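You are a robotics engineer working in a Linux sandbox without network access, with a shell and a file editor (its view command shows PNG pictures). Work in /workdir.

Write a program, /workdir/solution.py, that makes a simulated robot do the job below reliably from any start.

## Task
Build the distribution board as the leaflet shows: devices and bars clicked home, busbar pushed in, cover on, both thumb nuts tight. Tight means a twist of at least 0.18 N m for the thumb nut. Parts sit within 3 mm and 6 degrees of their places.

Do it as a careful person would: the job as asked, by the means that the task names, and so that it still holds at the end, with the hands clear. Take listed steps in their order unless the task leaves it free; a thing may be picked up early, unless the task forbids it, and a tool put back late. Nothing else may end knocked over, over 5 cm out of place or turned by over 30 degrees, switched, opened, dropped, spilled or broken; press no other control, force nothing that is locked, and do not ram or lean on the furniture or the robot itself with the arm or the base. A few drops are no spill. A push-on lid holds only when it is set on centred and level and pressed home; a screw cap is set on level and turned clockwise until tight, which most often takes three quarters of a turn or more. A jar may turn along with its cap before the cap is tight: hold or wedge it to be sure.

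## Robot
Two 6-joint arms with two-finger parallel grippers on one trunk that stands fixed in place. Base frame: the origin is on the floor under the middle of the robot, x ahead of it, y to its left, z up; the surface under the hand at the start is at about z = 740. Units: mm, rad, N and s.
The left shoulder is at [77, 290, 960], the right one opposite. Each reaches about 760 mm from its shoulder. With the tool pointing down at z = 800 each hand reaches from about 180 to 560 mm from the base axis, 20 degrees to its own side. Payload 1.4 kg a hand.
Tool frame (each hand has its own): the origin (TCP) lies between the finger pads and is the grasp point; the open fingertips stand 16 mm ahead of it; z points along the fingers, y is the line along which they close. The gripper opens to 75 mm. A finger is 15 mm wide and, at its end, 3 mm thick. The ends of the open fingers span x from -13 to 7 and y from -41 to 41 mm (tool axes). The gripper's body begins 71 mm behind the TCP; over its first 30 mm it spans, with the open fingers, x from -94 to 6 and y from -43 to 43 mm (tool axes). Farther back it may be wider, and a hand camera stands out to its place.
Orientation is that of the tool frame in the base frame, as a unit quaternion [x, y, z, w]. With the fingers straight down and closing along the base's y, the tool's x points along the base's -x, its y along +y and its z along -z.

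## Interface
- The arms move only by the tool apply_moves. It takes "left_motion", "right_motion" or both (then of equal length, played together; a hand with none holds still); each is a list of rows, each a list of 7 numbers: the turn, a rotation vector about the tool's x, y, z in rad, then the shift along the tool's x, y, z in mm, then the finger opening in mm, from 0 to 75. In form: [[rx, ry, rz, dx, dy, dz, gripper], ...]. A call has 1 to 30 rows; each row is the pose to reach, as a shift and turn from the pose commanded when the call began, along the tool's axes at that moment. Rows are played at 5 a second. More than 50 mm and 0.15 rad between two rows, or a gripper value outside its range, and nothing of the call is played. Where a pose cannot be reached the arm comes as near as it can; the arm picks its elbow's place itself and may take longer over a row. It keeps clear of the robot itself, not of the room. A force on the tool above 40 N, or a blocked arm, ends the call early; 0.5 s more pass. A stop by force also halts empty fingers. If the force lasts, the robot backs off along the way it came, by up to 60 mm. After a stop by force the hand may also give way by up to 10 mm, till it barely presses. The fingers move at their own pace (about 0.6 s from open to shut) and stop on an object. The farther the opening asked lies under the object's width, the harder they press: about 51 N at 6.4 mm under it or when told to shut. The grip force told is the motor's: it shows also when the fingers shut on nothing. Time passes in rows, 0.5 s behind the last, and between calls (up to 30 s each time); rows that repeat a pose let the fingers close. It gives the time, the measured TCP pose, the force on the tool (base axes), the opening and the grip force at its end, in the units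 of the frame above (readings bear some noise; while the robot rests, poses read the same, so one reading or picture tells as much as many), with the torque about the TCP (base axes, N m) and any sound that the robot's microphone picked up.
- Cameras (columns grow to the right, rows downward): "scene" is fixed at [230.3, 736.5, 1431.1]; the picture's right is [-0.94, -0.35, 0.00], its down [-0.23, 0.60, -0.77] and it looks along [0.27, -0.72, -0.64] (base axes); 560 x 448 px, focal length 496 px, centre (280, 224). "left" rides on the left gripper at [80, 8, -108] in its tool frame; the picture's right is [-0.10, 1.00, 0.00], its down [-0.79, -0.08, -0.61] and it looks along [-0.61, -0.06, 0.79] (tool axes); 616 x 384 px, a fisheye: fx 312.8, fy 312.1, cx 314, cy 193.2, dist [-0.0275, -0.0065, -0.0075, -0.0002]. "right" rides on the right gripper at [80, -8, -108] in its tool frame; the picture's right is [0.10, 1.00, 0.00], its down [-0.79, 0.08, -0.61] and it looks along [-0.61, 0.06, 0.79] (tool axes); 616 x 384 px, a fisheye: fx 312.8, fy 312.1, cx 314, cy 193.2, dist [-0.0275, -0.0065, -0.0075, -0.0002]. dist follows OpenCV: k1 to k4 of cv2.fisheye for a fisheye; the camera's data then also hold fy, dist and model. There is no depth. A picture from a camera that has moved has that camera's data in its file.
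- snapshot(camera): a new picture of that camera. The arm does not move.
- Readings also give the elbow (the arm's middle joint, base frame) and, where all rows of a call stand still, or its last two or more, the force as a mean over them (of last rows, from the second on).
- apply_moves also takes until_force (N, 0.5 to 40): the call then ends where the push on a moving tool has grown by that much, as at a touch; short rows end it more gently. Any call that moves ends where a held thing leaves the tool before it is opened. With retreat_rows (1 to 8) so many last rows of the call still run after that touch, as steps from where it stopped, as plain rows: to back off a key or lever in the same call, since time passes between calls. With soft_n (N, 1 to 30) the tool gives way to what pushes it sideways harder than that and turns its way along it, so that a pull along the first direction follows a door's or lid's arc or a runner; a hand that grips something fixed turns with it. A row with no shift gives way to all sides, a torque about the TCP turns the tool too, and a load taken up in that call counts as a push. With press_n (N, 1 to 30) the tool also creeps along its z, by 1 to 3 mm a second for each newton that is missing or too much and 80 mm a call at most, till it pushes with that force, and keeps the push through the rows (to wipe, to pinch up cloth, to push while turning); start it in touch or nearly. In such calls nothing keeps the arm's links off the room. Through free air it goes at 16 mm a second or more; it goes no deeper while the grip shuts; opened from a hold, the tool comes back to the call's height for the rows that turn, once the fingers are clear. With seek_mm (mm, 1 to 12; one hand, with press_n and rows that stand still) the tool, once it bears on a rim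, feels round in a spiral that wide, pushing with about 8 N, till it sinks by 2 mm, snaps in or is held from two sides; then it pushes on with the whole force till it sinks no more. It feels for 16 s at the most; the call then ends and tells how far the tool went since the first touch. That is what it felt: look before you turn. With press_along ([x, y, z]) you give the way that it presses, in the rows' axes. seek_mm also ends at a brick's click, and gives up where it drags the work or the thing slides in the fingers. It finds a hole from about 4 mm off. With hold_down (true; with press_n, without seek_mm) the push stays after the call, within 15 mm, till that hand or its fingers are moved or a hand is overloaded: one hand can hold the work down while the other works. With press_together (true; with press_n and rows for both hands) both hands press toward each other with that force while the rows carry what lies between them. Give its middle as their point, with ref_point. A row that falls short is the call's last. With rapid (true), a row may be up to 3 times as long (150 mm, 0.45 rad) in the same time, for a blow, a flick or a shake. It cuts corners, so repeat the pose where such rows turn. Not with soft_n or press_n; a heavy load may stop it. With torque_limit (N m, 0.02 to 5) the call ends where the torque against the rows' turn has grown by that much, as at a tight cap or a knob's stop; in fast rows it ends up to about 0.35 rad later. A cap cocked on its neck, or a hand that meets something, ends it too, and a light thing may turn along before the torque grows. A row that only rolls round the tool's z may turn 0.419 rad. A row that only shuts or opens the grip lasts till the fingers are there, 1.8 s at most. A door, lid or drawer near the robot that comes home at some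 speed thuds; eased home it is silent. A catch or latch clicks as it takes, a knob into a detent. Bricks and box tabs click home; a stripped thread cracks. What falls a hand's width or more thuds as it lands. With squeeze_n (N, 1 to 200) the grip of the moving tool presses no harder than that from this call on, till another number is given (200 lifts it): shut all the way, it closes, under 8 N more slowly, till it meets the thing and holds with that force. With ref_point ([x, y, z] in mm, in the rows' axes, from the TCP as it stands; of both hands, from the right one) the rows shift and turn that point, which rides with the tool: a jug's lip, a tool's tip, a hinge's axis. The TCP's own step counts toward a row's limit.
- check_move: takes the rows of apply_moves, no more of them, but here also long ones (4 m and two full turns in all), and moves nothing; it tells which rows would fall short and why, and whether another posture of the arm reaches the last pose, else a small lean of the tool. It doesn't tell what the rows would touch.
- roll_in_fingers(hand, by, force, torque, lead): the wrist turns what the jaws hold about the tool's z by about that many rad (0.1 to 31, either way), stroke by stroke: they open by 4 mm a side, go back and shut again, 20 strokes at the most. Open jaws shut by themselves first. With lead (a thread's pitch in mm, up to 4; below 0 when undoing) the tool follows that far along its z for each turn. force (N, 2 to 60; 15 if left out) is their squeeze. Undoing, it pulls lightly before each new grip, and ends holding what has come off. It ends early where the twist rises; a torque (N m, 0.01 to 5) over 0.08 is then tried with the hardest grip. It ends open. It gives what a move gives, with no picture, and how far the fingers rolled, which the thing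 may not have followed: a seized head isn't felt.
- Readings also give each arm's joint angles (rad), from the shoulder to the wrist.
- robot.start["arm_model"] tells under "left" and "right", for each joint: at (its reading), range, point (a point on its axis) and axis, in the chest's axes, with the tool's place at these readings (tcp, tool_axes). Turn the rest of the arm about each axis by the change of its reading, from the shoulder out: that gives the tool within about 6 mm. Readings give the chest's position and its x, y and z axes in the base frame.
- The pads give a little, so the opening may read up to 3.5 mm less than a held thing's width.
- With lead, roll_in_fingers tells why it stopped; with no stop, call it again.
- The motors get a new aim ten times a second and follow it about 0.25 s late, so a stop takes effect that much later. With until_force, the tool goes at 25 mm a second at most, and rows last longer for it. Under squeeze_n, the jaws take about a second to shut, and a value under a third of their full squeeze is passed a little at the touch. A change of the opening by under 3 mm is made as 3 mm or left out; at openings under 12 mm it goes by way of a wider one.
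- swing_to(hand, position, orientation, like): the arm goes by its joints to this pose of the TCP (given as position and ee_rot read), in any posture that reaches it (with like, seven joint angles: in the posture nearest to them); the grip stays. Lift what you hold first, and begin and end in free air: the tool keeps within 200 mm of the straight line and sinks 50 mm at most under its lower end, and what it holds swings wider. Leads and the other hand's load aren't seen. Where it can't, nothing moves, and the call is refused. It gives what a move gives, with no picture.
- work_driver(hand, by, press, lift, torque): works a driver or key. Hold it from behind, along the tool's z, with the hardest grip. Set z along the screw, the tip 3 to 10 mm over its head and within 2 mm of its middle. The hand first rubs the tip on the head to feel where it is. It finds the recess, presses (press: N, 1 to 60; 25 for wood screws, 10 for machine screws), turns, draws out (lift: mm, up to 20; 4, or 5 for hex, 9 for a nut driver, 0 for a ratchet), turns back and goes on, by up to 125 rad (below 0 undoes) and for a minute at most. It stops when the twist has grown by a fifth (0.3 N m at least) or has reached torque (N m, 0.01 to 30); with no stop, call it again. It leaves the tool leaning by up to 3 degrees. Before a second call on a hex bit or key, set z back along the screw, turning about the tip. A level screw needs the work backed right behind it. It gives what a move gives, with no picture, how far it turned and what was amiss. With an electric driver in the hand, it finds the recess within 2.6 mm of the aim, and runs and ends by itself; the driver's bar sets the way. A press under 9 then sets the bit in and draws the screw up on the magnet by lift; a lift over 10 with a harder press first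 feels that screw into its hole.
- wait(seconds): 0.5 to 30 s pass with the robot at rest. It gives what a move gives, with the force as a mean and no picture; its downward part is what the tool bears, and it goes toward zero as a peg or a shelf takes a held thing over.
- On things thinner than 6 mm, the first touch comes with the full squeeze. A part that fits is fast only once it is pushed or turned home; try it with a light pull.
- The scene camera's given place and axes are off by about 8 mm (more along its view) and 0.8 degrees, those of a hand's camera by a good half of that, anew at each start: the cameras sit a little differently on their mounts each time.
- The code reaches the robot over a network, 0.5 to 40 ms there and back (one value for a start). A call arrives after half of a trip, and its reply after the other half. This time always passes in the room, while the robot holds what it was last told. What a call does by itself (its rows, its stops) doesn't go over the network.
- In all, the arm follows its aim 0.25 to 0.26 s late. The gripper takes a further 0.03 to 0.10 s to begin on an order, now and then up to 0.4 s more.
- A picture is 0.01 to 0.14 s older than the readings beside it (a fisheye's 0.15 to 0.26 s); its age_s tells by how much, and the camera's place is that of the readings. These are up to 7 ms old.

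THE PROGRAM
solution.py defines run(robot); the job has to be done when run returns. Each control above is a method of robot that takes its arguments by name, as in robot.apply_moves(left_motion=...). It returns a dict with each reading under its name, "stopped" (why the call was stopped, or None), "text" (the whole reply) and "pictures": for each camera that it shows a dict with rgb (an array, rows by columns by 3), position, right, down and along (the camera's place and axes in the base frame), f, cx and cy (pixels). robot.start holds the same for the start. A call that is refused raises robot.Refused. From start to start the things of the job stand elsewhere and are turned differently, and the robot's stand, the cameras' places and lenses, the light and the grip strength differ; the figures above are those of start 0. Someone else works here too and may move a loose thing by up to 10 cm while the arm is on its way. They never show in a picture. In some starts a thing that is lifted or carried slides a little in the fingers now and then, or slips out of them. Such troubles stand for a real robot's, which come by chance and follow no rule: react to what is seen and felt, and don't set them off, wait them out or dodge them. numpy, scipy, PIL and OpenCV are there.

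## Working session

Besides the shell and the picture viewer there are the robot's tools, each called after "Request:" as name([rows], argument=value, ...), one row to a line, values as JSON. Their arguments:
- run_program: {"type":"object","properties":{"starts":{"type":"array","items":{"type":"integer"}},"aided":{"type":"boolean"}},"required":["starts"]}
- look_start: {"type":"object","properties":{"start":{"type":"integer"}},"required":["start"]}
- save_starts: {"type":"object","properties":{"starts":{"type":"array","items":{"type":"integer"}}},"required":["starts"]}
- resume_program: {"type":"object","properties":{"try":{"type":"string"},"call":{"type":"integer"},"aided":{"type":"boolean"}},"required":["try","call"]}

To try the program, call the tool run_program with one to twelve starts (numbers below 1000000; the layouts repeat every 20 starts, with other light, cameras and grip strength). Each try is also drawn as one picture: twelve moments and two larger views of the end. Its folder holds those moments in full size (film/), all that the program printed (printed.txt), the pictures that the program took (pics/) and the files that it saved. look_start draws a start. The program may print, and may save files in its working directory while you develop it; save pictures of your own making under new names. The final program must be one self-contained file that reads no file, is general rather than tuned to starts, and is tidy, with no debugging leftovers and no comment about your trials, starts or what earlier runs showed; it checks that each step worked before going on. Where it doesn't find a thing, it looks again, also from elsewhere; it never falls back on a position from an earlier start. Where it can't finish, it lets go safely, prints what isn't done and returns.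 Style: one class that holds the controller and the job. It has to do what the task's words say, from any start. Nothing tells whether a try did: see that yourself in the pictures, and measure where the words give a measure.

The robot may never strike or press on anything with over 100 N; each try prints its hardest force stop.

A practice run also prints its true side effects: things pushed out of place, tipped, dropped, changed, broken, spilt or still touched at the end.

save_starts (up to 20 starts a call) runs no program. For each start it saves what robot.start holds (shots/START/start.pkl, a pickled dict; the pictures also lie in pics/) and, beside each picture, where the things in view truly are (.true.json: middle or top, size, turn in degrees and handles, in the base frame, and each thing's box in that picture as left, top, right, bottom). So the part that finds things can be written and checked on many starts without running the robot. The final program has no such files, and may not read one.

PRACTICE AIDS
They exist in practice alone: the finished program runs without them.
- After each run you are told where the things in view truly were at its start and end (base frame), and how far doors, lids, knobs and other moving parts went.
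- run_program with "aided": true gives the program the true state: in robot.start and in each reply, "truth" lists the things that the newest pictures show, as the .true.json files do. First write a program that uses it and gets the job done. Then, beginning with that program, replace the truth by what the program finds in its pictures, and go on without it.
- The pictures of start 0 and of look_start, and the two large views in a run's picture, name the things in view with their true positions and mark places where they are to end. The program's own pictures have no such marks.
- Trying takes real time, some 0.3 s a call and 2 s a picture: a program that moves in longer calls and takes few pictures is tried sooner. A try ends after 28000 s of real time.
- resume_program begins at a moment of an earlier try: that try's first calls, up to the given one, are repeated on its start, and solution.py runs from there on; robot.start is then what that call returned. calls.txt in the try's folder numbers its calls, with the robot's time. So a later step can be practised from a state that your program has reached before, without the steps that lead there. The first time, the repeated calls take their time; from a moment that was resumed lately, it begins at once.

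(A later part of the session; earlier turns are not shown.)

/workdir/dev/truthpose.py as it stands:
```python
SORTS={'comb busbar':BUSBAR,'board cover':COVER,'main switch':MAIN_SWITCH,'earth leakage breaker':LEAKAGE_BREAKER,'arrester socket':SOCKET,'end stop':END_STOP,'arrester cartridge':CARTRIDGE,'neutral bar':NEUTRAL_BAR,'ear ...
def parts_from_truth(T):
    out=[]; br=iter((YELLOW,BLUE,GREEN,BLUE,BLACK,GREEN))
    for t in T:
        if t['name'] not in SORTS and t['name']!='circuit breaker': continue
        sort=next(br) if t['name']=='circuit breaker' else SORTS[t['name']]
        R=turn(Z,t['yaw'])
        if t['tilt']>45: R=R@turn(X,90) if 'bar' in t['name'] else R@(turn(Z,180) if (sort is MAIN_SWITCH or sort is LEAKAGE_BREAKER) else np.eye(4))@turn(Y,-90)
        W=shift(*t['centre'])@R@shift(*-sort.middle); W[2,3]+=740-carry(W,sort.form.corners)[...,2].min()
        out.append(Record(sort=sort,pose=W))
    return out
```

```bash
cd /workdir && cat dev/dt.sh dev/dettest.py dev/dettest2.py dev/ht.sh dev/pt.sh; cat dev/dlib.py; cat dev/lib.py
```

```text
cd /workdir; (python dev/dettest.py 0 1 2 3 4 5 6 > /tmp/o1 2>&1 &  python dev/dettest.py 7 8 9 10 11 12 13 14 > /tmp/o2 2>&1; wait); cat /tmp/o1 /tmp/o2
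exec(open('/workdir/dev/dlib.py').read())
import time
for run in [SETS[int(k)] for k in sys.argv[1:]]:
    views,board=bset(run); T=true_parts(run)
    if os.environ.get('NOCAL'): views=[v for v in views if not 2<=v.n<8 and not 19<=v.n<24]; maps=np.array([paint_maps(views,l) for l in range(12)])
    else: maps=cached_maps(run,views)
    pass; t1=time.time(); SEEN.clear()
    out=table_outline(maps); leaf=find_leaflet(maps)
    G=GRID.reshape(-1,3); cells=np.flatnonzero(maps[0,0].ravel()<0.8); cells=cells[within(out,G[cells])>8]
    known=[(BOARD,board),(LEAFLET_STAND,leaf)]
    found=detect(views,maps,out,[s for s,_ in LEAFLET],known); txt=[]
    for b in SEEN:
        tp=min(T,key=lambda p:np.linalg.norm(middle_of(p)-middle_of(b))); d=np.linalg.norm(middle_of(tp)-middle_of(b)); ang=min(apart(tp.pose@w,b.pose)[1] for w in tp.sort.twins)
        good=credit(b)>CREDIBLE; right=b.sort is NUT and b.edges>0.45 or tp.sort is b.sort and d<8 and ang<8
        if good!=right or 0.36<credit(b)<0.53:
            txt.append('\n  %-22s'%b.sort.name+' %s g %.0f col %.2f edges %.2f n%d '%(middle_of(b)[:2].round(),b.gain,b.colours,b.edges,len(b.sights))+('OK' if right else '?? %s %.0f %.0f'%(tp.sort.name,d,ang))+('' if good else ' REJECT'))
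    txt.insert(0,['%s %.2f'%(p.sort.name[-6:],m) for p in found for m in [identify(p,[p.sort],known+[(q.sort.form,q.pose) for q in found if q is not p])] if m<0.45])
    print(run,len(found),len(SEEN),'%.0f s'%(time.time()-t1),*txt,flush=True)
    pickle.dump([(p.sort.name,p.pose,[(v.n,P) for v,P in p.sights]) for p in found],open('/workdir/tmp/found_%s.pkl'%run,'wb'))
# detection on the first survey of full runs; compares with the layout's truth
exec(open('/workdir/dev/dlib.py').read())
import time
for run in sys.argv[1:]:
    n=0
    for l in open(f'/workdir/runs/{run}/log.txt'):
        if 'SURVEYED' in l: break
        n+=' view ' in l
    views,board,T=survey_set(run,n)
    for v in views: v.smooth=balanced(v.rgb,v.clear)
    maps=np.array([paint_maps(views,l) for l in range(12)]); t1=time.time(); SEEN.clear()
    out=table_outline(maps); leaf=find_leaflet(maps)
    G=GRID.reshape(-1,3); cells=np.flatnonzero(maps[0,0].ravel()<0.8); cells=cells[within(out,G[cells])>8]
    known=[(BOARD,board),(LEAFLET_STAND,leaf)]
    found=detect(views,maps,out,[s for s,_ in LEAFLET],known); txt=[]
    for b in SEEN:
        tp=min(T,key=lambda p:np.linalg.norm(middle_of(p)-middle_of(b))); d=np.linalg.norm(middle_of(tp)-middle_of(b)); ang=min(apart(tp.pose@w,b.pose)[1] for w in tp.sort.twins)
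        good=credit(b)>CREDIBLE; right=b.sort is NUT and b.edges>0.45 or tp.sort is b.sort and d<20 and (ang<8 or b.sort in (SOCKET,END_STOP))
        if good!=right or 0.36<credit(b)<0.53:
            txt.append('\n  %-22s'%b.sort.name+' %s g %.0f col %.2f edges %.2f n%d '%(middle_of(b)[:2].round(),b.gain,b.colours,b.edges,len(b.sights))+('OK' if right else '?? %s %.0f %.0f'%(tp.sort.name,d,ang))+('' if good else ' REJECT'))
    print(run,out.round().astype(int).ravel().tolist(),len(found),len(SEEN),'%.0f s'%(time.time()-t1),'min col %.2f'%min(p.colours for p in found),*txt,flush=True)
cd /workdir; export OMP_NUM_THREADS=1 OPENBLAS_NUM_THREADS=1; (python dev/hunttest.py $1 > /tmp/o1 2>&1 &  python dev/hunttest.py $2 > /tmp/o2 2>&1; wait); cat /tmp/o1 /tmp/o2
cd /workdir; export OMP_NUM_THREADS=1; (python dev/plantest.py $1 > /tmp/o1 2>&1 &  python dev/plantest.py $2 > /tmp/o2 2>&1; wait); cat /tmp/o1 /tmp/o2
exec(open('/workdir/dev/lib.py').read()); exec(open('/workdir/dev/truthpose.py').read())
BOARDS=json.load(open('/workdir/tmp/boards.json'))
def survey_set(run,n=None):
    """views of a survey with the final calibration, board, truth parts in the program's frame"""
    if n is None:
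        n=0
        for l in open(f'/workdir/runs/{run}/log.txt'):
            if 'gauge' in l or 'SURVEYED' in l: break
            n+=' view ' in l
    views=[loadv(run,k) for k in range(n)]
    last={v.hand:v for v in views}; fin=views[-1]; errors={fin.hand:fin.errors,('left' if fin.hand=='right' else 'right'):fin.other[1]}
    keep=[]; seen={}
    for v in views:
        seen[v.hand]=seen.get(v.hand,0)+1
        if seen[v.hand]<=2: continue
        v.errors=errors[v.hand]; v.camera=v.pose=true_pose(v.chain,v.errors,v.angles)@v.mount; keep.append(v)
    key=int(run.split('start')[1])%20; B=BOARDS[str(key)]; gauge=fin.board@inverse(shift(B[0],B[1],748)@turn(Z,B[2]))
    parts=parts_from_truth(json.load(open(f'/workdir/shots/{key}/pics/000_scene.true.json'))['things'])
    for p in parts: p.pose=gauge@p.pose
    return keep,fin.board,parts
SETS=['030_start101','029_start102','029_start103','029_start104','030_start105','030_start106','030_start108','030_start109','030_start112','030_start114','030_start116','016_start0','016_start10','016_start11','016_start13']
def near_views(views,P,k=6,far=480):
    c=[(np.linalg.norm(v.camera[:3,3]-P),v) for v in views if in_sight(v,project(v.lens,carry(inverse(v.camera),P)))]
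    return [v for d,v in sorted(c,key=lambda e:e[0])[:k] if d<far]
def true_parts(run):
    return [Record(sort=SORT[k],pose=P) for k,P in pickle.load(open('/workdir/tmp/refined.pkl','rb'))[run]]
def bset(run):
    views,board,_=survey_set(run)
    for v in views: v.smooth=balanced(v.rgb,v.clear)
    return views,board
def cached_maps(run,views,fresh=False):
    f='/workdir/tmp/maps_%s.npy'%run
    if fresh or not os.path.exists(f): np.save(f,np.array([paint_maps(views,l) for l in range(12)]).astype(np.float16))
    return np.load(f).astype(np.float32)
import glob, pickle, json, sys, os, re
from PIL import Image
sys.path.insert(0,'/workdir/dev'); import build as _b
open('/workdir/tmp/src.py','w').write(_b.source()); exec(compile(_b.source(),'/workdir/tmp/src.py','exec'))
np.set_printoptions(precision=2,suppress=True,linewidth=200)
def campose(p):
    T=np.eye(4); R=np.array([p['right'],p['down'],p['along']],float).T; u,_,v=np.linalg.svd(R); T[:3,:3]=u@v; T[:3,3]=p['position']; return T
def oldlog(run):
    out=[]
    for tag,c,r,cmd,last in pickle.load(open(f'/workdir/runs/{run}/log.pkl','rb')):
        if c=='scene': continue
        p=r['pictures'][c]
        T=np.eye(4); T[:3,:3]=Rotation.from_quat(last[c+'_ee_rot']).as_matrix(); T[:3,3]=last[c+'_position']
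        out.append(Record(hand=c,rgb=p['rgb'],lens=lens_of(p),pose=campose(p),tool=T,q=np.array(last[c+'_joint angles'])[[0,1,3,4,5,6]],width=last[c+'_width'],truth=r.get('truth'),last=last))
    return out
def zoom(rgb,boxx,sc,path,grid=20,gain=1.0,pts=()):
    x0,y0,x1,y1=boxx
    im=cv2.resize(np.clip(rgb[y0:y1,x0:x1]*gain,0,255).astype(np.uint8),None,fx=sc,fy=sc,interpolation=cv2.INTER_CUBIC)
    for P,col in pts:
        for u,v in P: cv2.circle(im,(int(((u-x0+.5)*sc-.5)*16),int(((v-y0+.5)*sc-.5)*16)),14,col,-1,cv2.LINE_AA,4)
    if grid:
        for x in range(-(-x0//grid)*grid,x1,grid): cv2.line(im,(int((x-x0+.5)*sc),0),(int((x-x0+.5)*sc),8),(255,255,0)); cv2.putText(im,str(x),(int((x-x0)*sc)-8,20),0,0.35,(255,255,0))
        for y in range(-(-y0//grid)*grid,y1,grid): cv2.line(im,(0,int((y-y0+.5)*sc)),(8,int((y-y0+.5)*sc)),(255,255,0)); cv2.putText(im,str(y),(10,int((y-y0)*sc)+5),0,0.35,(255,255,0))
    if path: Image.fromarray(im).save(path)
    return im
def prep(v,mount=None):
    v.smooth=cv2.GaussianBlur(v.rgb.astype(np.float32),(0,0),0.6)
    v.mount=inverse(v.tool)@v.pose if mount is None else mount
    v.clear=gripper_mask(v.lens,v.mount,v.width)
    if mount is None: v.clear=cv2.erode(v.clear.astype(np.uint8),np.ones((1,1)))>0; dark=cv2.dilate((~v.clear).astype(np.uint8),np.ones((41,41)))>0; v.clear=~dark
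    return v
def fit1(v,form,pose,reaches=(12,8,5,3,2,2),others=(),prior=None):
    for r in reaches:
        e=visible_edges(v,form,pose,others)
        J,o,w=edge_terms(v,form,pose,e,r)
        x=np.zeros(6)
        for k in range(5):
            W=w*robust(J@x-o,max(r/2,0.8)*(1.5 if k<2 else 1))
            x=np.linalg.solve((J.T*W)@J+np.diag([1e-3]*3+[100]*3),(J.T*W)@o)
        pose=pose@twist(x)
    return pose,(W.sum()/max(e.trust.sum(),1e-6),len(W),np.sqrt((W*(J@x-o)**2).sum()/W.sum()))
def overlay(v,items,boxx=None,sc=2,gain=1.2):
    pts=[]
    for i,(form,pose) in enumerate(items):
        e=visible_edges(v,form,pose,items[:i]+items[i+1:])
        P=project(v.lens,carry(pose,form.points[e.index])); pts.append((np.array([615,383])-P,(255,0,255) if i%2==0 else (0,255,255)))
    return zoom(v.rgb[::-1,::-1],boxx or (0,0,616,384),sc,None,grid=0,gain=gain,pts=pts)
def grid(ims,cols,path='/workdir/tmp/a.png'):
    h=max(i.shape[0] for i in ims); w=max(i.shape[1] for i in ims)
    W=np.zeros((h*-(-len(ims)//cols),w*cols,3),np.uint8)
    for k,i in enumerate(ims): W[h*(k//cols):h*(k//cols)+i.shape[0],w*(k%cols):w*(k%cols)+i.shape[1]]=i
    Image.fromarray(W).save(path)
def refine(pieces,obs,iters=4,fixed=(),show=True,reach=3,others=None):
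    """obs: list of [view,pose]; adjusts box faces. fixed: list of (box,face) held."""
    pieces=[[p[0],p[1].copy(),p[2].copy()] for p in pieces]; nb=len(pieces)*6; n=nb+6*len(obs)
    for it in range(iters):
        F=shape(pieces); Js=[];os_=[];ws=[]
        for k,(v,P) in enumerate(obs):
            e=visible_edges(v,F,P,others[k] if others else ()); J,o,w=edge_terms(v,F,P,e,reach if it<iters-1 else 2)
            if not len(o): continue
            A=np.zeros((len(o),n)); A[:,nb+6*k:nb+6*k+6]=J; s=F.source[e.index]
            for c in (1,2):
                ax=F.axes[s[:,0],:,s[:,c]//2]; A[np.arange(len(o)),s[:,0]*6+s[:,c]]=(J[:,:3]*ax).sum(1)
            Js.append(A);os_.append(o);ws.append(w)
        A=np.vstack(Js);o=np.concatenate(os_);w=np.concatenate(ws); x=np.zeros(n)
        pr=np.r_[np.full(nb,1.5),np.tile([1e-3]*3+[10]*3,len(obs))]
        for b,f in fixed: pr[b*6+f]=1e6
        for k in range(6):
            W=w*robust(A@x-o,2.0 if k<3 else 1.0); H=(A.T*W)@A; x=np.linalg.solve(H+np.diag(pr),(A.T*W)@o)
        for k in range(len(obs)): obs[k][1]=obs[k][1]@twist(x[nb+6*k:nb+6*k+6])
        for b,p in enumerate(pieces):
            d=x[b*6:b*6+6].reshape(3,2); p[1]=p[1]@shift(*d.mean(1)); p[2]=np.maximum(p[2]+(d[:,1]-d[:,0])/2,0.05)
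    print('rms',np.sqrt((W*(A@x-o)**2).sum()/W.sum()),'inl',W.sum()/len(W))
    if show:
        info=np.diag(H)[:nb].reshape(-1,6)
        for b,p in enumerate(pieces):
            c=p[1][:3,:3].T@p[1][:3,3]; r=np.c_[c-p[2],c+p[2]].ravel()
            if info[b].max()>8: print(b,p[0],' '.join(f"{a:7.1f}" if i>8 else '      ?' for a,i in zip(r,info[b])))
    return pieces
def loadv(run,n,final=None):
    d=pickle.load(open(f'/workdir/runs/{run}/v{n:03d}.pkl','rb')); v=Record(**d); v.n=n; v.run=run
    v.smooth=cv2.GaussianBlur(v.rgb.astype(np.float32),(0,0),0.6); v.clear=gripper_mask(v.lens,v.mount,v.opening)
    v.tool=true_pose(v.chain,v.errors,v.angles); v.camera=v.pose=v.tool@v.mount
    return v
def partviews(run):
    out=[]
    for l in open(f'/workdir/runs/{run}/log.txt'):
        w=l.split()
        if len(w)>2 and w[1]=='part': out.append((' '.join(w[2:-1]),int(w[-1])))
    return out
def crop(v,P,r,size=300,gain=None,items=()):
    """upright virtual pinhole crop around world point P with radius r mm"""
    c=carry(inverse(v.pose),P); d=np.linalg.norm(c); z=c/d; up=inverse(v.pose)[:3,2]; x=unit(np.cross(z,up)); y=np.cross(z,x)
    g=(np.arange(size)+.5-size/2)/size*2*r/d; D=z+g[None,:,None]*x+g[:,None,None]*y
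    im=cv2.remap(v.rgb,project(v.lens,D).astype(np.float32),None,cv2.INTER_CUBIC)
    gain=gain or min(2.5,230/np.percentile(im.max(2),98)); im=np.clip(im*gain,0,255).astype(np.uint8)
    for i,(form,pose) in enumerate(items):
        e=visible_edges(v,form,pose,list(items[:i])+list(items[i+1:]),spacing=2.5); Q=carry(pose,form.points[e.index]); Q=Q/(Q@z)[:,None]
        for a,b in zip(Q@x,Q@y): cv2.circle(im,(int((a*d/2/r*size+size/2-.5)*16),int((b*d/2/r*size+size/2-.5)*16)),12,(255,0,255) if i%2==0 else (0,255,255),-1,cv2.LINE_AA,4)
    return im
SORT={s.name:s for s,_ in LEAFLET}
def seen(run,n,name,r=70,size=400,refit=True):
    """crop of a loose part in a saved view with the fitted overlay"""
    v=loadv(run,n); sort=SORT[name]
    cands=[p for k,p in v.loose if k==name]; P=min(cands,key=lambda p:np.linalg.norm(p[:3,3]-v.tool[:3,3]))
    if refit:
        b=BoardBuilder.__new__(BoardBuilder); b.board=v.board; b.mounted=[Record(sort=SORT[k],seat=s) for k,s in v.mounted]; b.loose=[Record(sort=SORT[k],pose=p) for k,p in v.loose]
        f=b.refit([p for p in b.loose if p.pose is P][0],v); P=f.pose; print(n,name,'%.2f'%f.score,P[:3,3])
    return crop(v,carry(P,sort.middle),r,size,items=[(sort.form,inverse(v.camera)@P)])
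def views_before(run,pat):
    last=None
    for l in open(f'/workdir/runs/{run}/log.txt'):
        m=re.search(r'view (\d+)',l)
        if m: last=int(m[1])
        if re.search(pat,l): yield last
_SHARED={**{s.name:s for s,_ in LEAFLET},**{'seat%d'%k:s for k,(_,s) in enumerate(LEAFLET)}}
def loadcp(run,call):
    class U(pickle.Unpickler):
        def persistent_load(s,k): return _SHARED[k]
    d,extra=U(open('/workdir/runs/%s/cp%04d.pkl'%(run,call),'rb')).load()
    b=BoardBuilder.__new__(BoardBuilder); b.__dict__.update(d); b.log=lambda *a:print(*a)
    return b,Record(**extra)
def scene_of(v):
    into=inverse(v.camera); items=[]
    if v.held: items.append((SORT[v.held].form,into@v.tool@inverse(v.grip)))
    items.append((joined([(BOARD,np.eye(4))]+[(SORT[k].form,s) for k,s in v.mounted]),into@v.board))
    return items+[(SORT[k].form,into@p) for k,p in v.loose]
def full(run,n,sc=1,boxx=None,marks=True,gain=1.3):
    v=loadv(run,n); return overlay(v,scene_of(v) if marks else [],boxx,sc,gain)
def view_at(run,t):
    best=None
    for l in open(f'/workdir/runs/{run}/log.txt'):
        m=re.search(r'view (\d+)',l)
        if m and float(l.split()[0])<=t+0.01: best=int(m[1])
    return best
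```

```bash
cd /workdir && sed -i 's/\bSORTS\b/TRUE_NAMES/g' dev/truthpose.py && export OMP_NUM_THREADS=1 OPENBLAS_NUM_THREADS=1 && time sh dev/dt.sh
```

```text
030_start101 17 18 19 s ['socket 0.28']
029_start102 17 18 19 s ['socket 0.07', 'tridge 0.31'] 
  end stop               [386. -43.] g 847 col 0.59 edges 0.39 n8 OK
029_start103 17 19 20 s ['socket 0.23'] 
  end stop               [ 611. -279.] g 791 col 0.56 edges 0.40 n8 OK
029_start104 17 19 20 s ['socket 0.28'] 
  thumb nut              [ 575. -237.] g 217 col 0.49 edges 0.38 n8 ?? thumb nut 2 180
030_start105 17 17 17 s ['socket 0.27']
030_start106 17 17 20 s ['socket 0.22']
030_start108 17 34 25 s ['socket 0.10']
030_start109 17 17 19 s ['socket 0.43']
030_start112 17 19 21 s ['socket 0.08']
030_start114 17 17 21 s ['switch 0.27', 'socket 0.06']
030_start116 17 18 20 s ['socket 0.01']
016_start0 17 17 18 s ['switch 0.13', 'socket 0.23', 'tridge 0.40']
016_start10 17 37 26 s ['socket 0.11', 'tridge 0.37']
016_start11 17 22 19 s ['socket 0.31', 'tridge 0.13']
016_start13 17 20 20 s ['reaker 0.13', 'socket 0.31']
real	3m8.456s
user	5m27.154s
sys	0m2.837s
```

```bash
cd /workdir && cat src/m_job.py src/n_find.py
```

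```text
# ---------------------------------------------------------------- the controller

DOWN = turn(Y, 180)
SKEWS = (0, -12, 12, -24, 24)  # degrees by which closing fingers may turn a part that is hard to reach
STRETCH = 138.0  # how far the aim may lie from the tool before the arm counts as blocked
FLEX = 0.8  # how far the arm bends, unseen by its readings, under a light touch
TIGHT = 0.45  # N m on a thumb nut: what is asked, and what the joints' friction may add to the reading
# Where the left hand takes pictures of the table: x, y, heading and lean. The right hand mirrors them.
STATIONS = [(280, 100, 0, 0), (280, 260, 0, 0), (520, 160, 90, 20), (560, 360, 120, 20), (260, 460, 15, 0),
            (400, 520, -60, 0), (440, 400, -90, 20), (520, 440, -90, 20), (560, 240, -120, 20)]
# How it looks at a place from several sides: the slopes of its line of sight, outward and sideways, and the distance.
LOOKS = [(0.6, 0.05, 350), (1.2, -0.1, 300), (0.65, 0.6, 300), (-0.1, 0.45, 290), (0.25, -0.3, 280), (0.75, -0.7, 280),
         (0, -0.8, 280), (-0.6, -0.2, 280), (-0.45, 0.8, 280), (1.1, 0.8, 300), (0.9, -0.3, 280), (1.5, 0.3, 320)]


def aimed_cameras(target, direction, distance, spins):
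    """Camera poses, at several spins, that look along a direction and show a target clear of the shut fingers."""
    ahead = unit(np.asarray(direction, float))
    across = unit(np.cross(ahead, Y if abs(ahead[1]) < 0.9 else X))
    sight = frame(np.c_[across, np.cross(ahead, across), ahead], target - distance * ahead)
    return np.array([sight @ turn(Z, spin) @ turn(X, -19) for spin in spins])


def behind_trunk(eyes, points):
    """Whether the top of the trunk hides points on the table."""
    edge, side, top = SHELF.high
    crossing = eyes + (points - eyes) * (eyes[..., 2:] - top) / np.maximum(eyes[..., 2:] - TABLE_TOP, 1)
    return (eyes[..., 2] > top) & (crossing[..., 0] < edge + 8) & (np.abs(crossing[..., 1]) < side)


def skewed(tools, degrees):
    """Tool poses turned about the upright through their pads."""
    turned = turn(Z, degrees) @ tools
    turned[..., :3, 3] += ((tools - turned) @ np.r_[PAD, 1])[..., :3]
    return turned


class BoardBuilder:
    """Drives the two arms and builds the distribution board."""

    def __init__(self, robot):
        self.robot = robot
        self.reading = robot.start
        self.arms = [self.new_arm("right", -1), self.new_arm("left", 1)]
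        self.board = shift(500, -50, TABLE_TOP + PLATE) @ turn(Z, -90)
        self.leaflet = (LEAFLET_STAND, shift(665, -50, TABLE_TOP))
        self.unsure = True
        self.loose = []
        self.lost = []
        self.mounted = []
        self.outline = None
        self.mishaps = []
        self.clicks = 0

    def new_arm(self, name, side):
        start = self.robot.start
        picture = start["pictures"][name]
        arm = Record(name=name, side=side, errors=np.zeros(len(ERROR_SPREAD)), sightings=[], held=None, grip=np.eye(4),
                     chain=chain_of(start["arm_model"][name], np.array(start["chest position"])), trim=np.zeros(6),
                     opening=min(start[name + "_width"], 75), lens=lens_of(picture), doubt=1.0, parked=False)
        arm.aim = self.read_pose(arm)
        axes = np.transpose([picture[key] for key in ("right", "down", "along")])
        arm.mount = inverse(arm.aim) @ frame(axes, picture["position"])
        arm.balls = hand_balls(arm.mount[:3, 3])
        return arm

    # ---- readings

    def note(self, reply):
        self.reading = {**self.reading, **reply}
        self.clicks += any(line.startswith("heard") and ("snap" in line or "click" in line) for line in reply["text"].splitlines())

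    def read(self, arm, what):
        return np.array(self.reading[f"{arm.name}_{what}"], float)

    def read_pose(self, arm):
        return frame(Rotation.from_quat(self.read(arm, "ee_rot")).as_matrix(), self.read(arm, "position"))

    def angles(self, arm):
        return angles_of(arm.chain, self.read_pose(arm))

    def tool(self, arm):
        return true_pose(arm.chain, arm.errors, self.angles(arm))

    def pose(self, arm):
        """The pose of the held part, or else of the tool."""
        return self.tool(arm) @ inverse(arm.grip)

    def posture(self, arm, pose):
        """The motor angles that give the held part, or else the tool, a pose."""
        return motor_angles(arm.chain, arm.errors, pose @ arm.grip)

    # ---- moving

    def play(self, arm, path, openings=None, **options):
        """Plays rows of motor angles; tells whether they all ran."""
        poses = tool_pose(arm.chain, np.array(path))
        openings = np.broadcast_to(arm.opening if openings is None else openings, len(poses))
        for first in range(0, len(poses), 24):
            batch = slice(first, first + 24)
            steps = untwist(inverse(arm.aim) @ poses[batch])
            rows = np.c_[steps[:, 3:], steps[:, :3], openings[batch]].tolist()
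            self.note(self.robot.apply_moves(**{arm.name + "_motion": rows}, **options))
            arm.aim, arm.opening = poses[batch][-1], rows[-1][-1]
            self.log_move(arm, rows, options)  # dev
            if self.reading["stopped"] or "out of reach" in self.reading["text"]:
                arm.aim, arm.doubt = self.read_pose(arm), 1.0
                return False
        return True

    def hold(self, arm, rows=1, opening=None):
        return self.play(arm, [angles_of(arm.chain, arm.aim)] * rows, opening)

    def rows_along(self, arm, postures, step):
        """Spaces rows along a list of postures so that the tool goes about a step per row."""
        poses = tool_pose(arm.chain, postures)
        moves = untwist(inverse(poses[:-1]) @ poses[1:])
        effort = np.maximum(np.linalg.norm(moves[:, :3], axis=1), 340 * np.linalg.norm(moves[:, 3:], axis=1)) / step
        total = np.r_[0, np.cumsum(effort + 1e-6)]
        marks = np.linspace(0, total[-1], int(total[-1]) + 2)[1:]
        return np.stack([np.interp(marks, total, column) for column in postures.T], 1)

    def aim_at(self, arm, angles, step=12.0, **options):
        return self.play(arm, self.rows_along(arm, np.linspace(angles_of(arm.chain, arm.aim), angles, 9), step), **options)

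    def glide(self, arm, pose, step=12.0, **options):
        """Moves a short way, keeping the correction that the last settling found."""
        return self.aim_at(arm, self.posture(arm, pose) + arm.trim, step, **options)

    def servo(self, arm, pose):
        """Glides to a pose, corrects the aim for the joints' friction, and returns how far off the pose was."""
        if not self.glide(arm, pose):
            return np.full(3, 99.0)
        arm.trim = np.clip(arm.trim + 0.7 * (self.posture(arm, pose) - self.angles(arm)), -0.04, 0.04)
        self.log("servo", self.pose(arm)[:3, 3] - pose[:3, 3], untwist(inverse(pose) @ self.pose(arm))[3:] * 57.3)  # dev
        return self.pose(arm)[:3, 3] - pose[:3, 3]

    def settle(self, arm, pose, tolerance, tries=6):
        """Moves a short way through free air, as closely as asked."""
        for _ in range(tries):
            miss = np.linalg.norm(self.servo(arm, pose) * (1, 1, 0.6))
            if not tolerance < miss < 50:
                break
        return miss < tolerance + 3

    def bearing(self, arm, pose, force, point=(0, 0, 0)):
        """The motor angles that aim for a pose, and so far beyond it that a point of what is carried exerts a force there."""
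        angles = self.posture(arm, pose)
        return angles + aim_beyond(arm.chain, arm.errors, angles, carry(inverse(arm.grip), point), force)

    def push(self, arm, pose, force, point=(0, 0, 0), step=24.0):
        """Bears on something at a pose; tells whether the whole force could be had."""
        angles = self.posture(arm, pose) + arm.trim
        beyond = self.bearing(arm, pose, force, point) + arm.trim - angles
        stretch = apart(*tool_pose(arm.chain, np.array([angles, angles + beyond])))[0]
        beyond *= STRETCH / max(stretch, STRETCH)
        return self.aim_at(arm, np.clip(angles + beyond, *arm.chain.limits + [[0.02], [-0.02]]), step) and stretch < STRETCH

    def furniture(self):
        unknown = [(CLUTTER, np.eye(4))] + [(HEAP, self.board)] * bool(self.lost)
        return [(TABLE, np.eye(4)), (TRUNK, np.eye(4)), self.leaflet] + unknown * self.unsure

    def fixtures(self, mounted=None):
        return [(BOARD, self.board)] + [(part.sort.form, self.board @ part.seat) for part in mounted or self.mounted]

    def things(self, without=None, mounted=None):
        return self.fixtures(mounted) + [(part.sort.form, part.pose) for part in self.loose if part is not without]

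    def obstacles(self, without=None, mounted=None):
        return solids_of(self.furniture() + self.things(without, mounted))

    def gap(self, arm, angles, solids, balls):
        """The clearance of the arm, with balls that ride on its tool, at some motor angles."""
        return min(clearance(solids, carry_balls(true_pose(arm.chain, arm.errors, angles), balls)),
                   clearance(solids, arm_balls(arm.chain, angles + arm.errors[:6])))

    def riding_balls(self, arm, openings):
        """Balls on the hand, with its fingers at some openings, and on what it holds."""
        if not arm.held:
            return np.vstack([arm.balls] + [finger_balls(round(opening))[::3] for opening in openings])
        points = carry(inverse(arm.grip), arm.held.sort.form.points[::4])
        return np.vstack([arm.balls, finger_balls(arm.width)[::3], np.c_[points, 0 * points[:, 0]]])

    def route(self, arm, goal, opening):
        """Postures that rise, cross over what is in the way and descend, with their clearances, or None."""
        start, solids = angles_of(arm.chain, arm.aim), self.obstacles()
        balls = [self.riding_balls(arm, openings) for openings in (np.linspace(arm.opening, opening, 4), [arm.opening], [opening])]
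        ends = np.array([self.gap(arm, start, solids, balls[1]), self.gap(arm, goal, solids, balls[2])])
        heights = tool_pose(arm.chain, np.array([start, goal]))[:, 2, 3]
        for margin, rise in itertools.product((18, 8, 2.5) if ends[1] > 0 else (), (0, 20, 45, 75, 110, 150, 200, 260)):
            tops = [self.raised(arm, angles, heights.min() + rise - height) for angles, height in zip((start, goal), heights)]
            legs = [self.rows_along(arm, np.linspace(*leg, 21), 14) for leg in (tops, (start, tops[0]), (tops[1], goal))]
            room = []
            for leg, riding, needed in zip(legs, balls, [max(margin, 8), *np.minimum(ends - 2, margin)]):
                room.append(list(itertools.takewhile(lambda gap: gap > needed,
                                                     (self.gap(arm, angles, solids, riding) for angles in leg))))
                if len(room[-1]) < len(leg):
                    break
            else:
                return [legs[1], legs[0], legs[2]], np.concatenate([room[1], room[0], room[2]])
        self.log("NO ROUTE", ends)  # dev
        return None

    def travel(self, arm, goal, opening=None):
        """Moves to a posture, slowly where it is tight; the fingers move only where they are clear.
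        Tells whether the hand got there, with all that it held."""
        if arm.parked and not all(other.parked or self.park(other) for other in self.arms):
            return False
        opening = arm.opening if opening is None else opening
        route = self.route(arm, goal, opening)
        if route is None:
            return False
        (rising, crossing, sinking), room = route
        postures = np.vstack([angles_of(arm.chain, arm.aim), rising, crossing, sinking])
        steps = ndimage.minimum_filter1d(np.clip(2.4 * room - 10, 12, 42), 3)
        path = self.rows_along(arm, postures, steps)
        risen, crossed = (np.abs(path - leg[-1]).sum(1).argmin() for leg in (rising, crossing))
        if opening != arm.opening:
            path = np.insert(path, [crossed] * max(0, 4 - crossed + risen), path[crossed], axis=0)
        arm.trim, arm.parked = np.zeros(6), False
        arrived = self.play(arm, path, np.where(np.arange(len(path)) > risen, opening, arm.opening))
        if arrived:
            self.trust_reading(arm)
        elif "robot's body" in self.reading["text"]:
            self.play(arm, [angles_of(arm.chain, shift(35) @ arm.aim)])
        return (arm.held is None or self.holding(arm)) and arrived

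    def trust_reading(self, arm):
        """A stop leaves the commanded pose unknown; it is learnt again from the mean of readings in free air."""
        arm.aim = arm.aim @ twist(arm.doubt * untwist(inverse(arm.aim) @ self.read_pose(arm)))
        arm.doubt /= 1 + arm.doubt

    def raised(self, arm, angles, rise):
        """A posture with the tool higher up, drawn in and turned as far as the joints demand."""
        if rise <= 0:
            return angles
        pose = shift(z=rise) @ tool_pose(arm.chain, angles)
        inward = unit((arm.chain.foot - pose[:3, 3]) * (1, 1, 0))
        for drawn in range(0, 200, 5):
            higher = angles_of(arm.chain, shift(*drawn * inward) @ pose)
            if higher[2] > 0.35:
                break
        return np.clip(higher, arm.chain.limits[0] + 0.04, arm.chain.limits[1] - 0.04)

    def park(self, arm):
        rest = motor_angles(arm.chain, arm.errors, shift(250, 470 * arm.side, 980) @ DOWN)
        arm.parked = arm.parked or any(self.travel(arm, rest) for _ in range(3))
        return arm.parked

    # ---- looking

    def snap(self, arm):
        """Takes a picture with a hand's camera, once the arm has come to rest."""
        for _ in range(3):
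            before = self.read_pose(arm)
            if self.hold(arm) and apart(before, self.read_pose(arm))[0] < 1.2:
                break
        reply = self.robot.snapshot(camera=arm.name)
        self.note(reply)
        opening, camera = float(self.read(arm, "width")), self.tool(arm) @ arm.mount
        clear = gripper_mask(arm.lens, arm.mount, opening) & trunk_mask(arm.lens, camera)
        view = Record(arm=arm, lens=arm.lens, opening=opening, angles=self.angles(arm), camera=camera,
                      smooth=balanced(reply["pictures"][arm.name]["rgb"], clear), clear=clear)
        self.log_view(view, reply)  # dev
        return view

    def look_at(self, arm, target, direction, distance):
        """Takes a picture of a point from a direction, at a distance or somewhat more; returns None where the arm cannot."""
        solids, balls = self.obstacles(), np.vstack([arm.balls, finger_balls(0)[::3]])
        for extra in (0, 50, 100):
            cameras = aimed_cameras(np.asarray(target, float), direction, distance + extra, range(0, 360, 12))
            postures = motor_angles(arm.chain, arm.errors, cameras @ inverse(arm.mount))
            postures = postures[(slack(arm.chain, postures) > 0.08) & ~behind_trunk(cameras[:, :3, 3], target)]
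            for angles in sorted(postures, key=lambda posture: np.abs(posture - self.angles(arm)).max()):
                if self.gap(arm, angles, solids, balls) > 20 and self.travel(arm, angles, 0):
                    return self.snap(arm)
        return None

    def sight_board(self, view):
        """Finds the board in a view and refines the arms' calibration with it."""
        arm, best = view.arm, Record(score=0)
        guesses = [self.board] if arm.sightings else []
        for attempt in range(10):
            if attempt == len(guesses):
                guesses += [view.camera @ turn(axis, degrees) @ inverse(view.camera) @ pose
                            for pose in rough_board_poses(view)[:2]
                            for axis, degrees in ((X, 0), (X, 1), (Y, 1), (X, -1), (Y, -1))]
            best = max(best, fit_pose([view], BOARD, guesses[attempt], (14, 10, 7, 5, 3, 2, 2)), key=lambda fit: fit.score)
            if best.score > 0.55:
                break
        self.log("board", arm.name, attempt, best.score, best.pose[:3, 3])  # dev
        if best.score < 0.5:
            return False
        spread = np.linalg.inv(best.firm) + np.linalg.inv(firmness(np.eye(4), 0.7, 0.1))
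        arm.sightings.append((view.angles, inverse(view.camera) @ best.pose, np.linalg.cholesky(np.linalg.inv(spread)).T))
        self.board = calibrate(self.arms, self.board)
        return True

    def find_mount(self, arm):
        """Finds the camera's place on the hand, from pictures of the open and the shut fingers."""
        views = []
        for opening in (75, 0):
            self.travel(arm, motor_angles(arm.chain, arm.errors, shift(300, 400 * arm.side, 950) @ DOWN), opening)
            self.hold(arm, 3)
            views.append(self.snap(arm))
            views[-1].clear = np.ones_like(views[-1].clear)
        nominal = arm.mount  # dev
        arm.mount, score = fit_mount(views, arm.mount)
        self.log("mount", arm.name, score, untwist(inverse(nominal) @ arm.mount) * [1, 1, 1, 57, 57, 57])  # dev
    # ---- finding the parts

    def missing(self):
        """The sorts of the parts that are still needed and whose places are not known."""
        sorts = [sort for sort, _ in LEAFLET[len(self.mounted):]]
        for part in self.loose + [arm.held for arm in self.arms if arm.held]:
            sorts.remove(part.sort)
        return sorts

    def needed(self):
        """The loose parts that would do for the leaflet's next step."""
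        return [part for part in self.loose if part.sort is LEAFLET[len(self.mounted)][0]]

    def lose(self, part):
        self.loose = [other for other in self.loose if other is not part]
        self.lost.append(part)
        self.unsure = True

    def readiest_arms(self):
        return sorted(self.arms, key=lambda arm: arm.parked)

    def survey(self, arm, variant=0):
        """Takes pictures of an arm's half of the table from all sides; each variant does so from other places."""
        for x, y, heading, lean in STATIONS:
            tool = (shift(x, y * arm.side, TABLE_TOP + 200) @ turn(Z, heading * arm.side + (0, 35, -35)[variant])
                    @ turn(Y, lean) @ DOWN)
            if self.travel(arm, motor_angles(arm.chain, arm.errors, tool), 0):
                yield self.snap(arm)

    def circle(self, arms, spot, count, nearness=1.0):
        """Takes some pictures of a spot on the table from several sides."""
        target = np.array([*spot[:2], TABLE_TOP + PLATE])
        headings = [(arm, unit((target - arm.chain.foot) * (1, 1, 0))) for arm in arms]
        views = (self.look_at(arm, target, x * outward + y * arm.side * np.cross(Z, outward) - Z, nearness * distance)
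                 for arm, outward in headings for x, y, distance in LOOKS)
        return itertools.islice(filter(None, views), count)

    def confirm(self, part):
        """Looks at the places where a part's mark may be, till it is clear which way round the part lies."""
        marks = [part.pose @ flip @ part.sort.mark.pose for flip in part.sort.mark.flips] if part.sort.mark else []
        for swing, mark in itertools.product((0, 50, -50), marks):
            margin = identify(part, [part.sort], self.things(without=part))
            self.log("confirm", part.sort.name, margin)  # dev
            if margin > 0.45:
                break
            direction = carry(turn(Z, swing), -mark[:3, 2]) - Z
            for arm in self.readiest_arms() if mark[2, 2] > -0.5 else ():
                view = self.look_at(arm, mark[:3, 3], direction, 220)
                if view:
                    part.sights.append((view, self.refit(part, view).pose))
                    break

    def search(self, views, places):
        """Checks the known parts that some views show, and looks for the missing ones: those that rest on the table
        wherever the views reach, and those that lie any other way near some poses."""
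        for view in views:
            view.camera = true_pose(view.arm.chain, view.arm.errors, view.angles) @ view.arm.mount
        maps = np.array([paint_maps(views, layer) for layer in range(12)])
        if self.outline is None:
            self.outline, self.leaflet = table_outline(maps), (LEAFLET_STAND, find_leaflet(maps))
        for part in self.loose:
            if len(views_of(views, middle_of(part), 3)) == 3 and credit(examine(part, views, self.things(without=part))) < 0.33:
                self.log("GONE", part.sort.name, middle_of(part))  # dev
                self.lose(part)
        count = len(self.loose)
        self.loose += detect(views, maps, self.outline, self.missing(), [self.leaflet] + self.things())
        for place in places:
            if self.missing() and len(views_of(views, place[:3, 3] * (1, 1, 0) + TABLE_TOP * Z, 3)) == 3:
                fallen = detect_fallen(views, self.missing(), place, [self.leaflet] + self.things(), self.outline)
                self.log("HUNT", place[:3, 3], fallen is not None)  # dev
                self.loose += [fallen] if fallen else []
        self.lost = [part for part in self.lost if part.sort in self.missing()]
        self.unsure = bool(self.missing())
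        for part in self.loose[count:]:
            self.confirm(part)
            part.sights, part.cleared = [], False
            self.log("FOUND", part.sort.name, middle_of(part), part.pose[2, :3], part.edges, part.colours)  # dev

    def look_closer(self, views, visited):
        """While parts are missing, adds pictures of a few places where something unknown seems to lie, and searches there."""
        for _ in range(3):
            spots = odd_spots(views, [self.leaflet] + self.things(), self.outline) if self.missing() else ()
            spot = next((spot for spot in spots if all(np.linalg.norm(spot - other) > 40 for other in visited)), None)
            if spot is None:
                break
            self.log("ODD", spot)  # dev
            visited.append(spot)
            views += self.circle(sorted(self.arms, key=lambda arm: -arm.side * spot[1]), spot, 5, 0.8)
            self.search(views, [shift(*spot)])

    def look_round(self):
        """Calibrates both arms on the board, and finds the parts."""
        views = []
        for arm in self.arms:
            self.park(arm)
        for arm in self.arms:
            self.find_mount(arm)
            views += [view for view in self.circle([arm], self.board[:3, 3], 6) if self.sight_board(view)]
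            views += self.survey(arm)
        self.log("SURVEYED")  # dev
        self.search(views, [])
        self.look_closer(views, [])

    def find_missing(self):
        """Looks for a lost part, first where it was and then all over; a part that is needed now is sought the longest."""
        views, visited, arms = [], [], self.readiest_arms()
        rounds = [self.circle(arms, middle_of(part), 6, 0.8) for part in self.lost[-1:]]
        rounds += [itertools.chain(self.circle([arm], self.board[:3, 3], 4), self.survey(arm, variant))
                   for variant in range(3) for arm in arms]
        for number, pictures in enumerate(rounds):
            if self.unsure and number < 3 or not self.needed():
                self.log("SEARCH", number, [sort.name for sort in self.missing()])  # dev
                views += pictures
                if views:
                    self.search(views, [part.pose @ shift(*part.sort.middle) for part in reversed(self.lost)])
                    self.look_closer(views, visited)
        self.unsure = False
```

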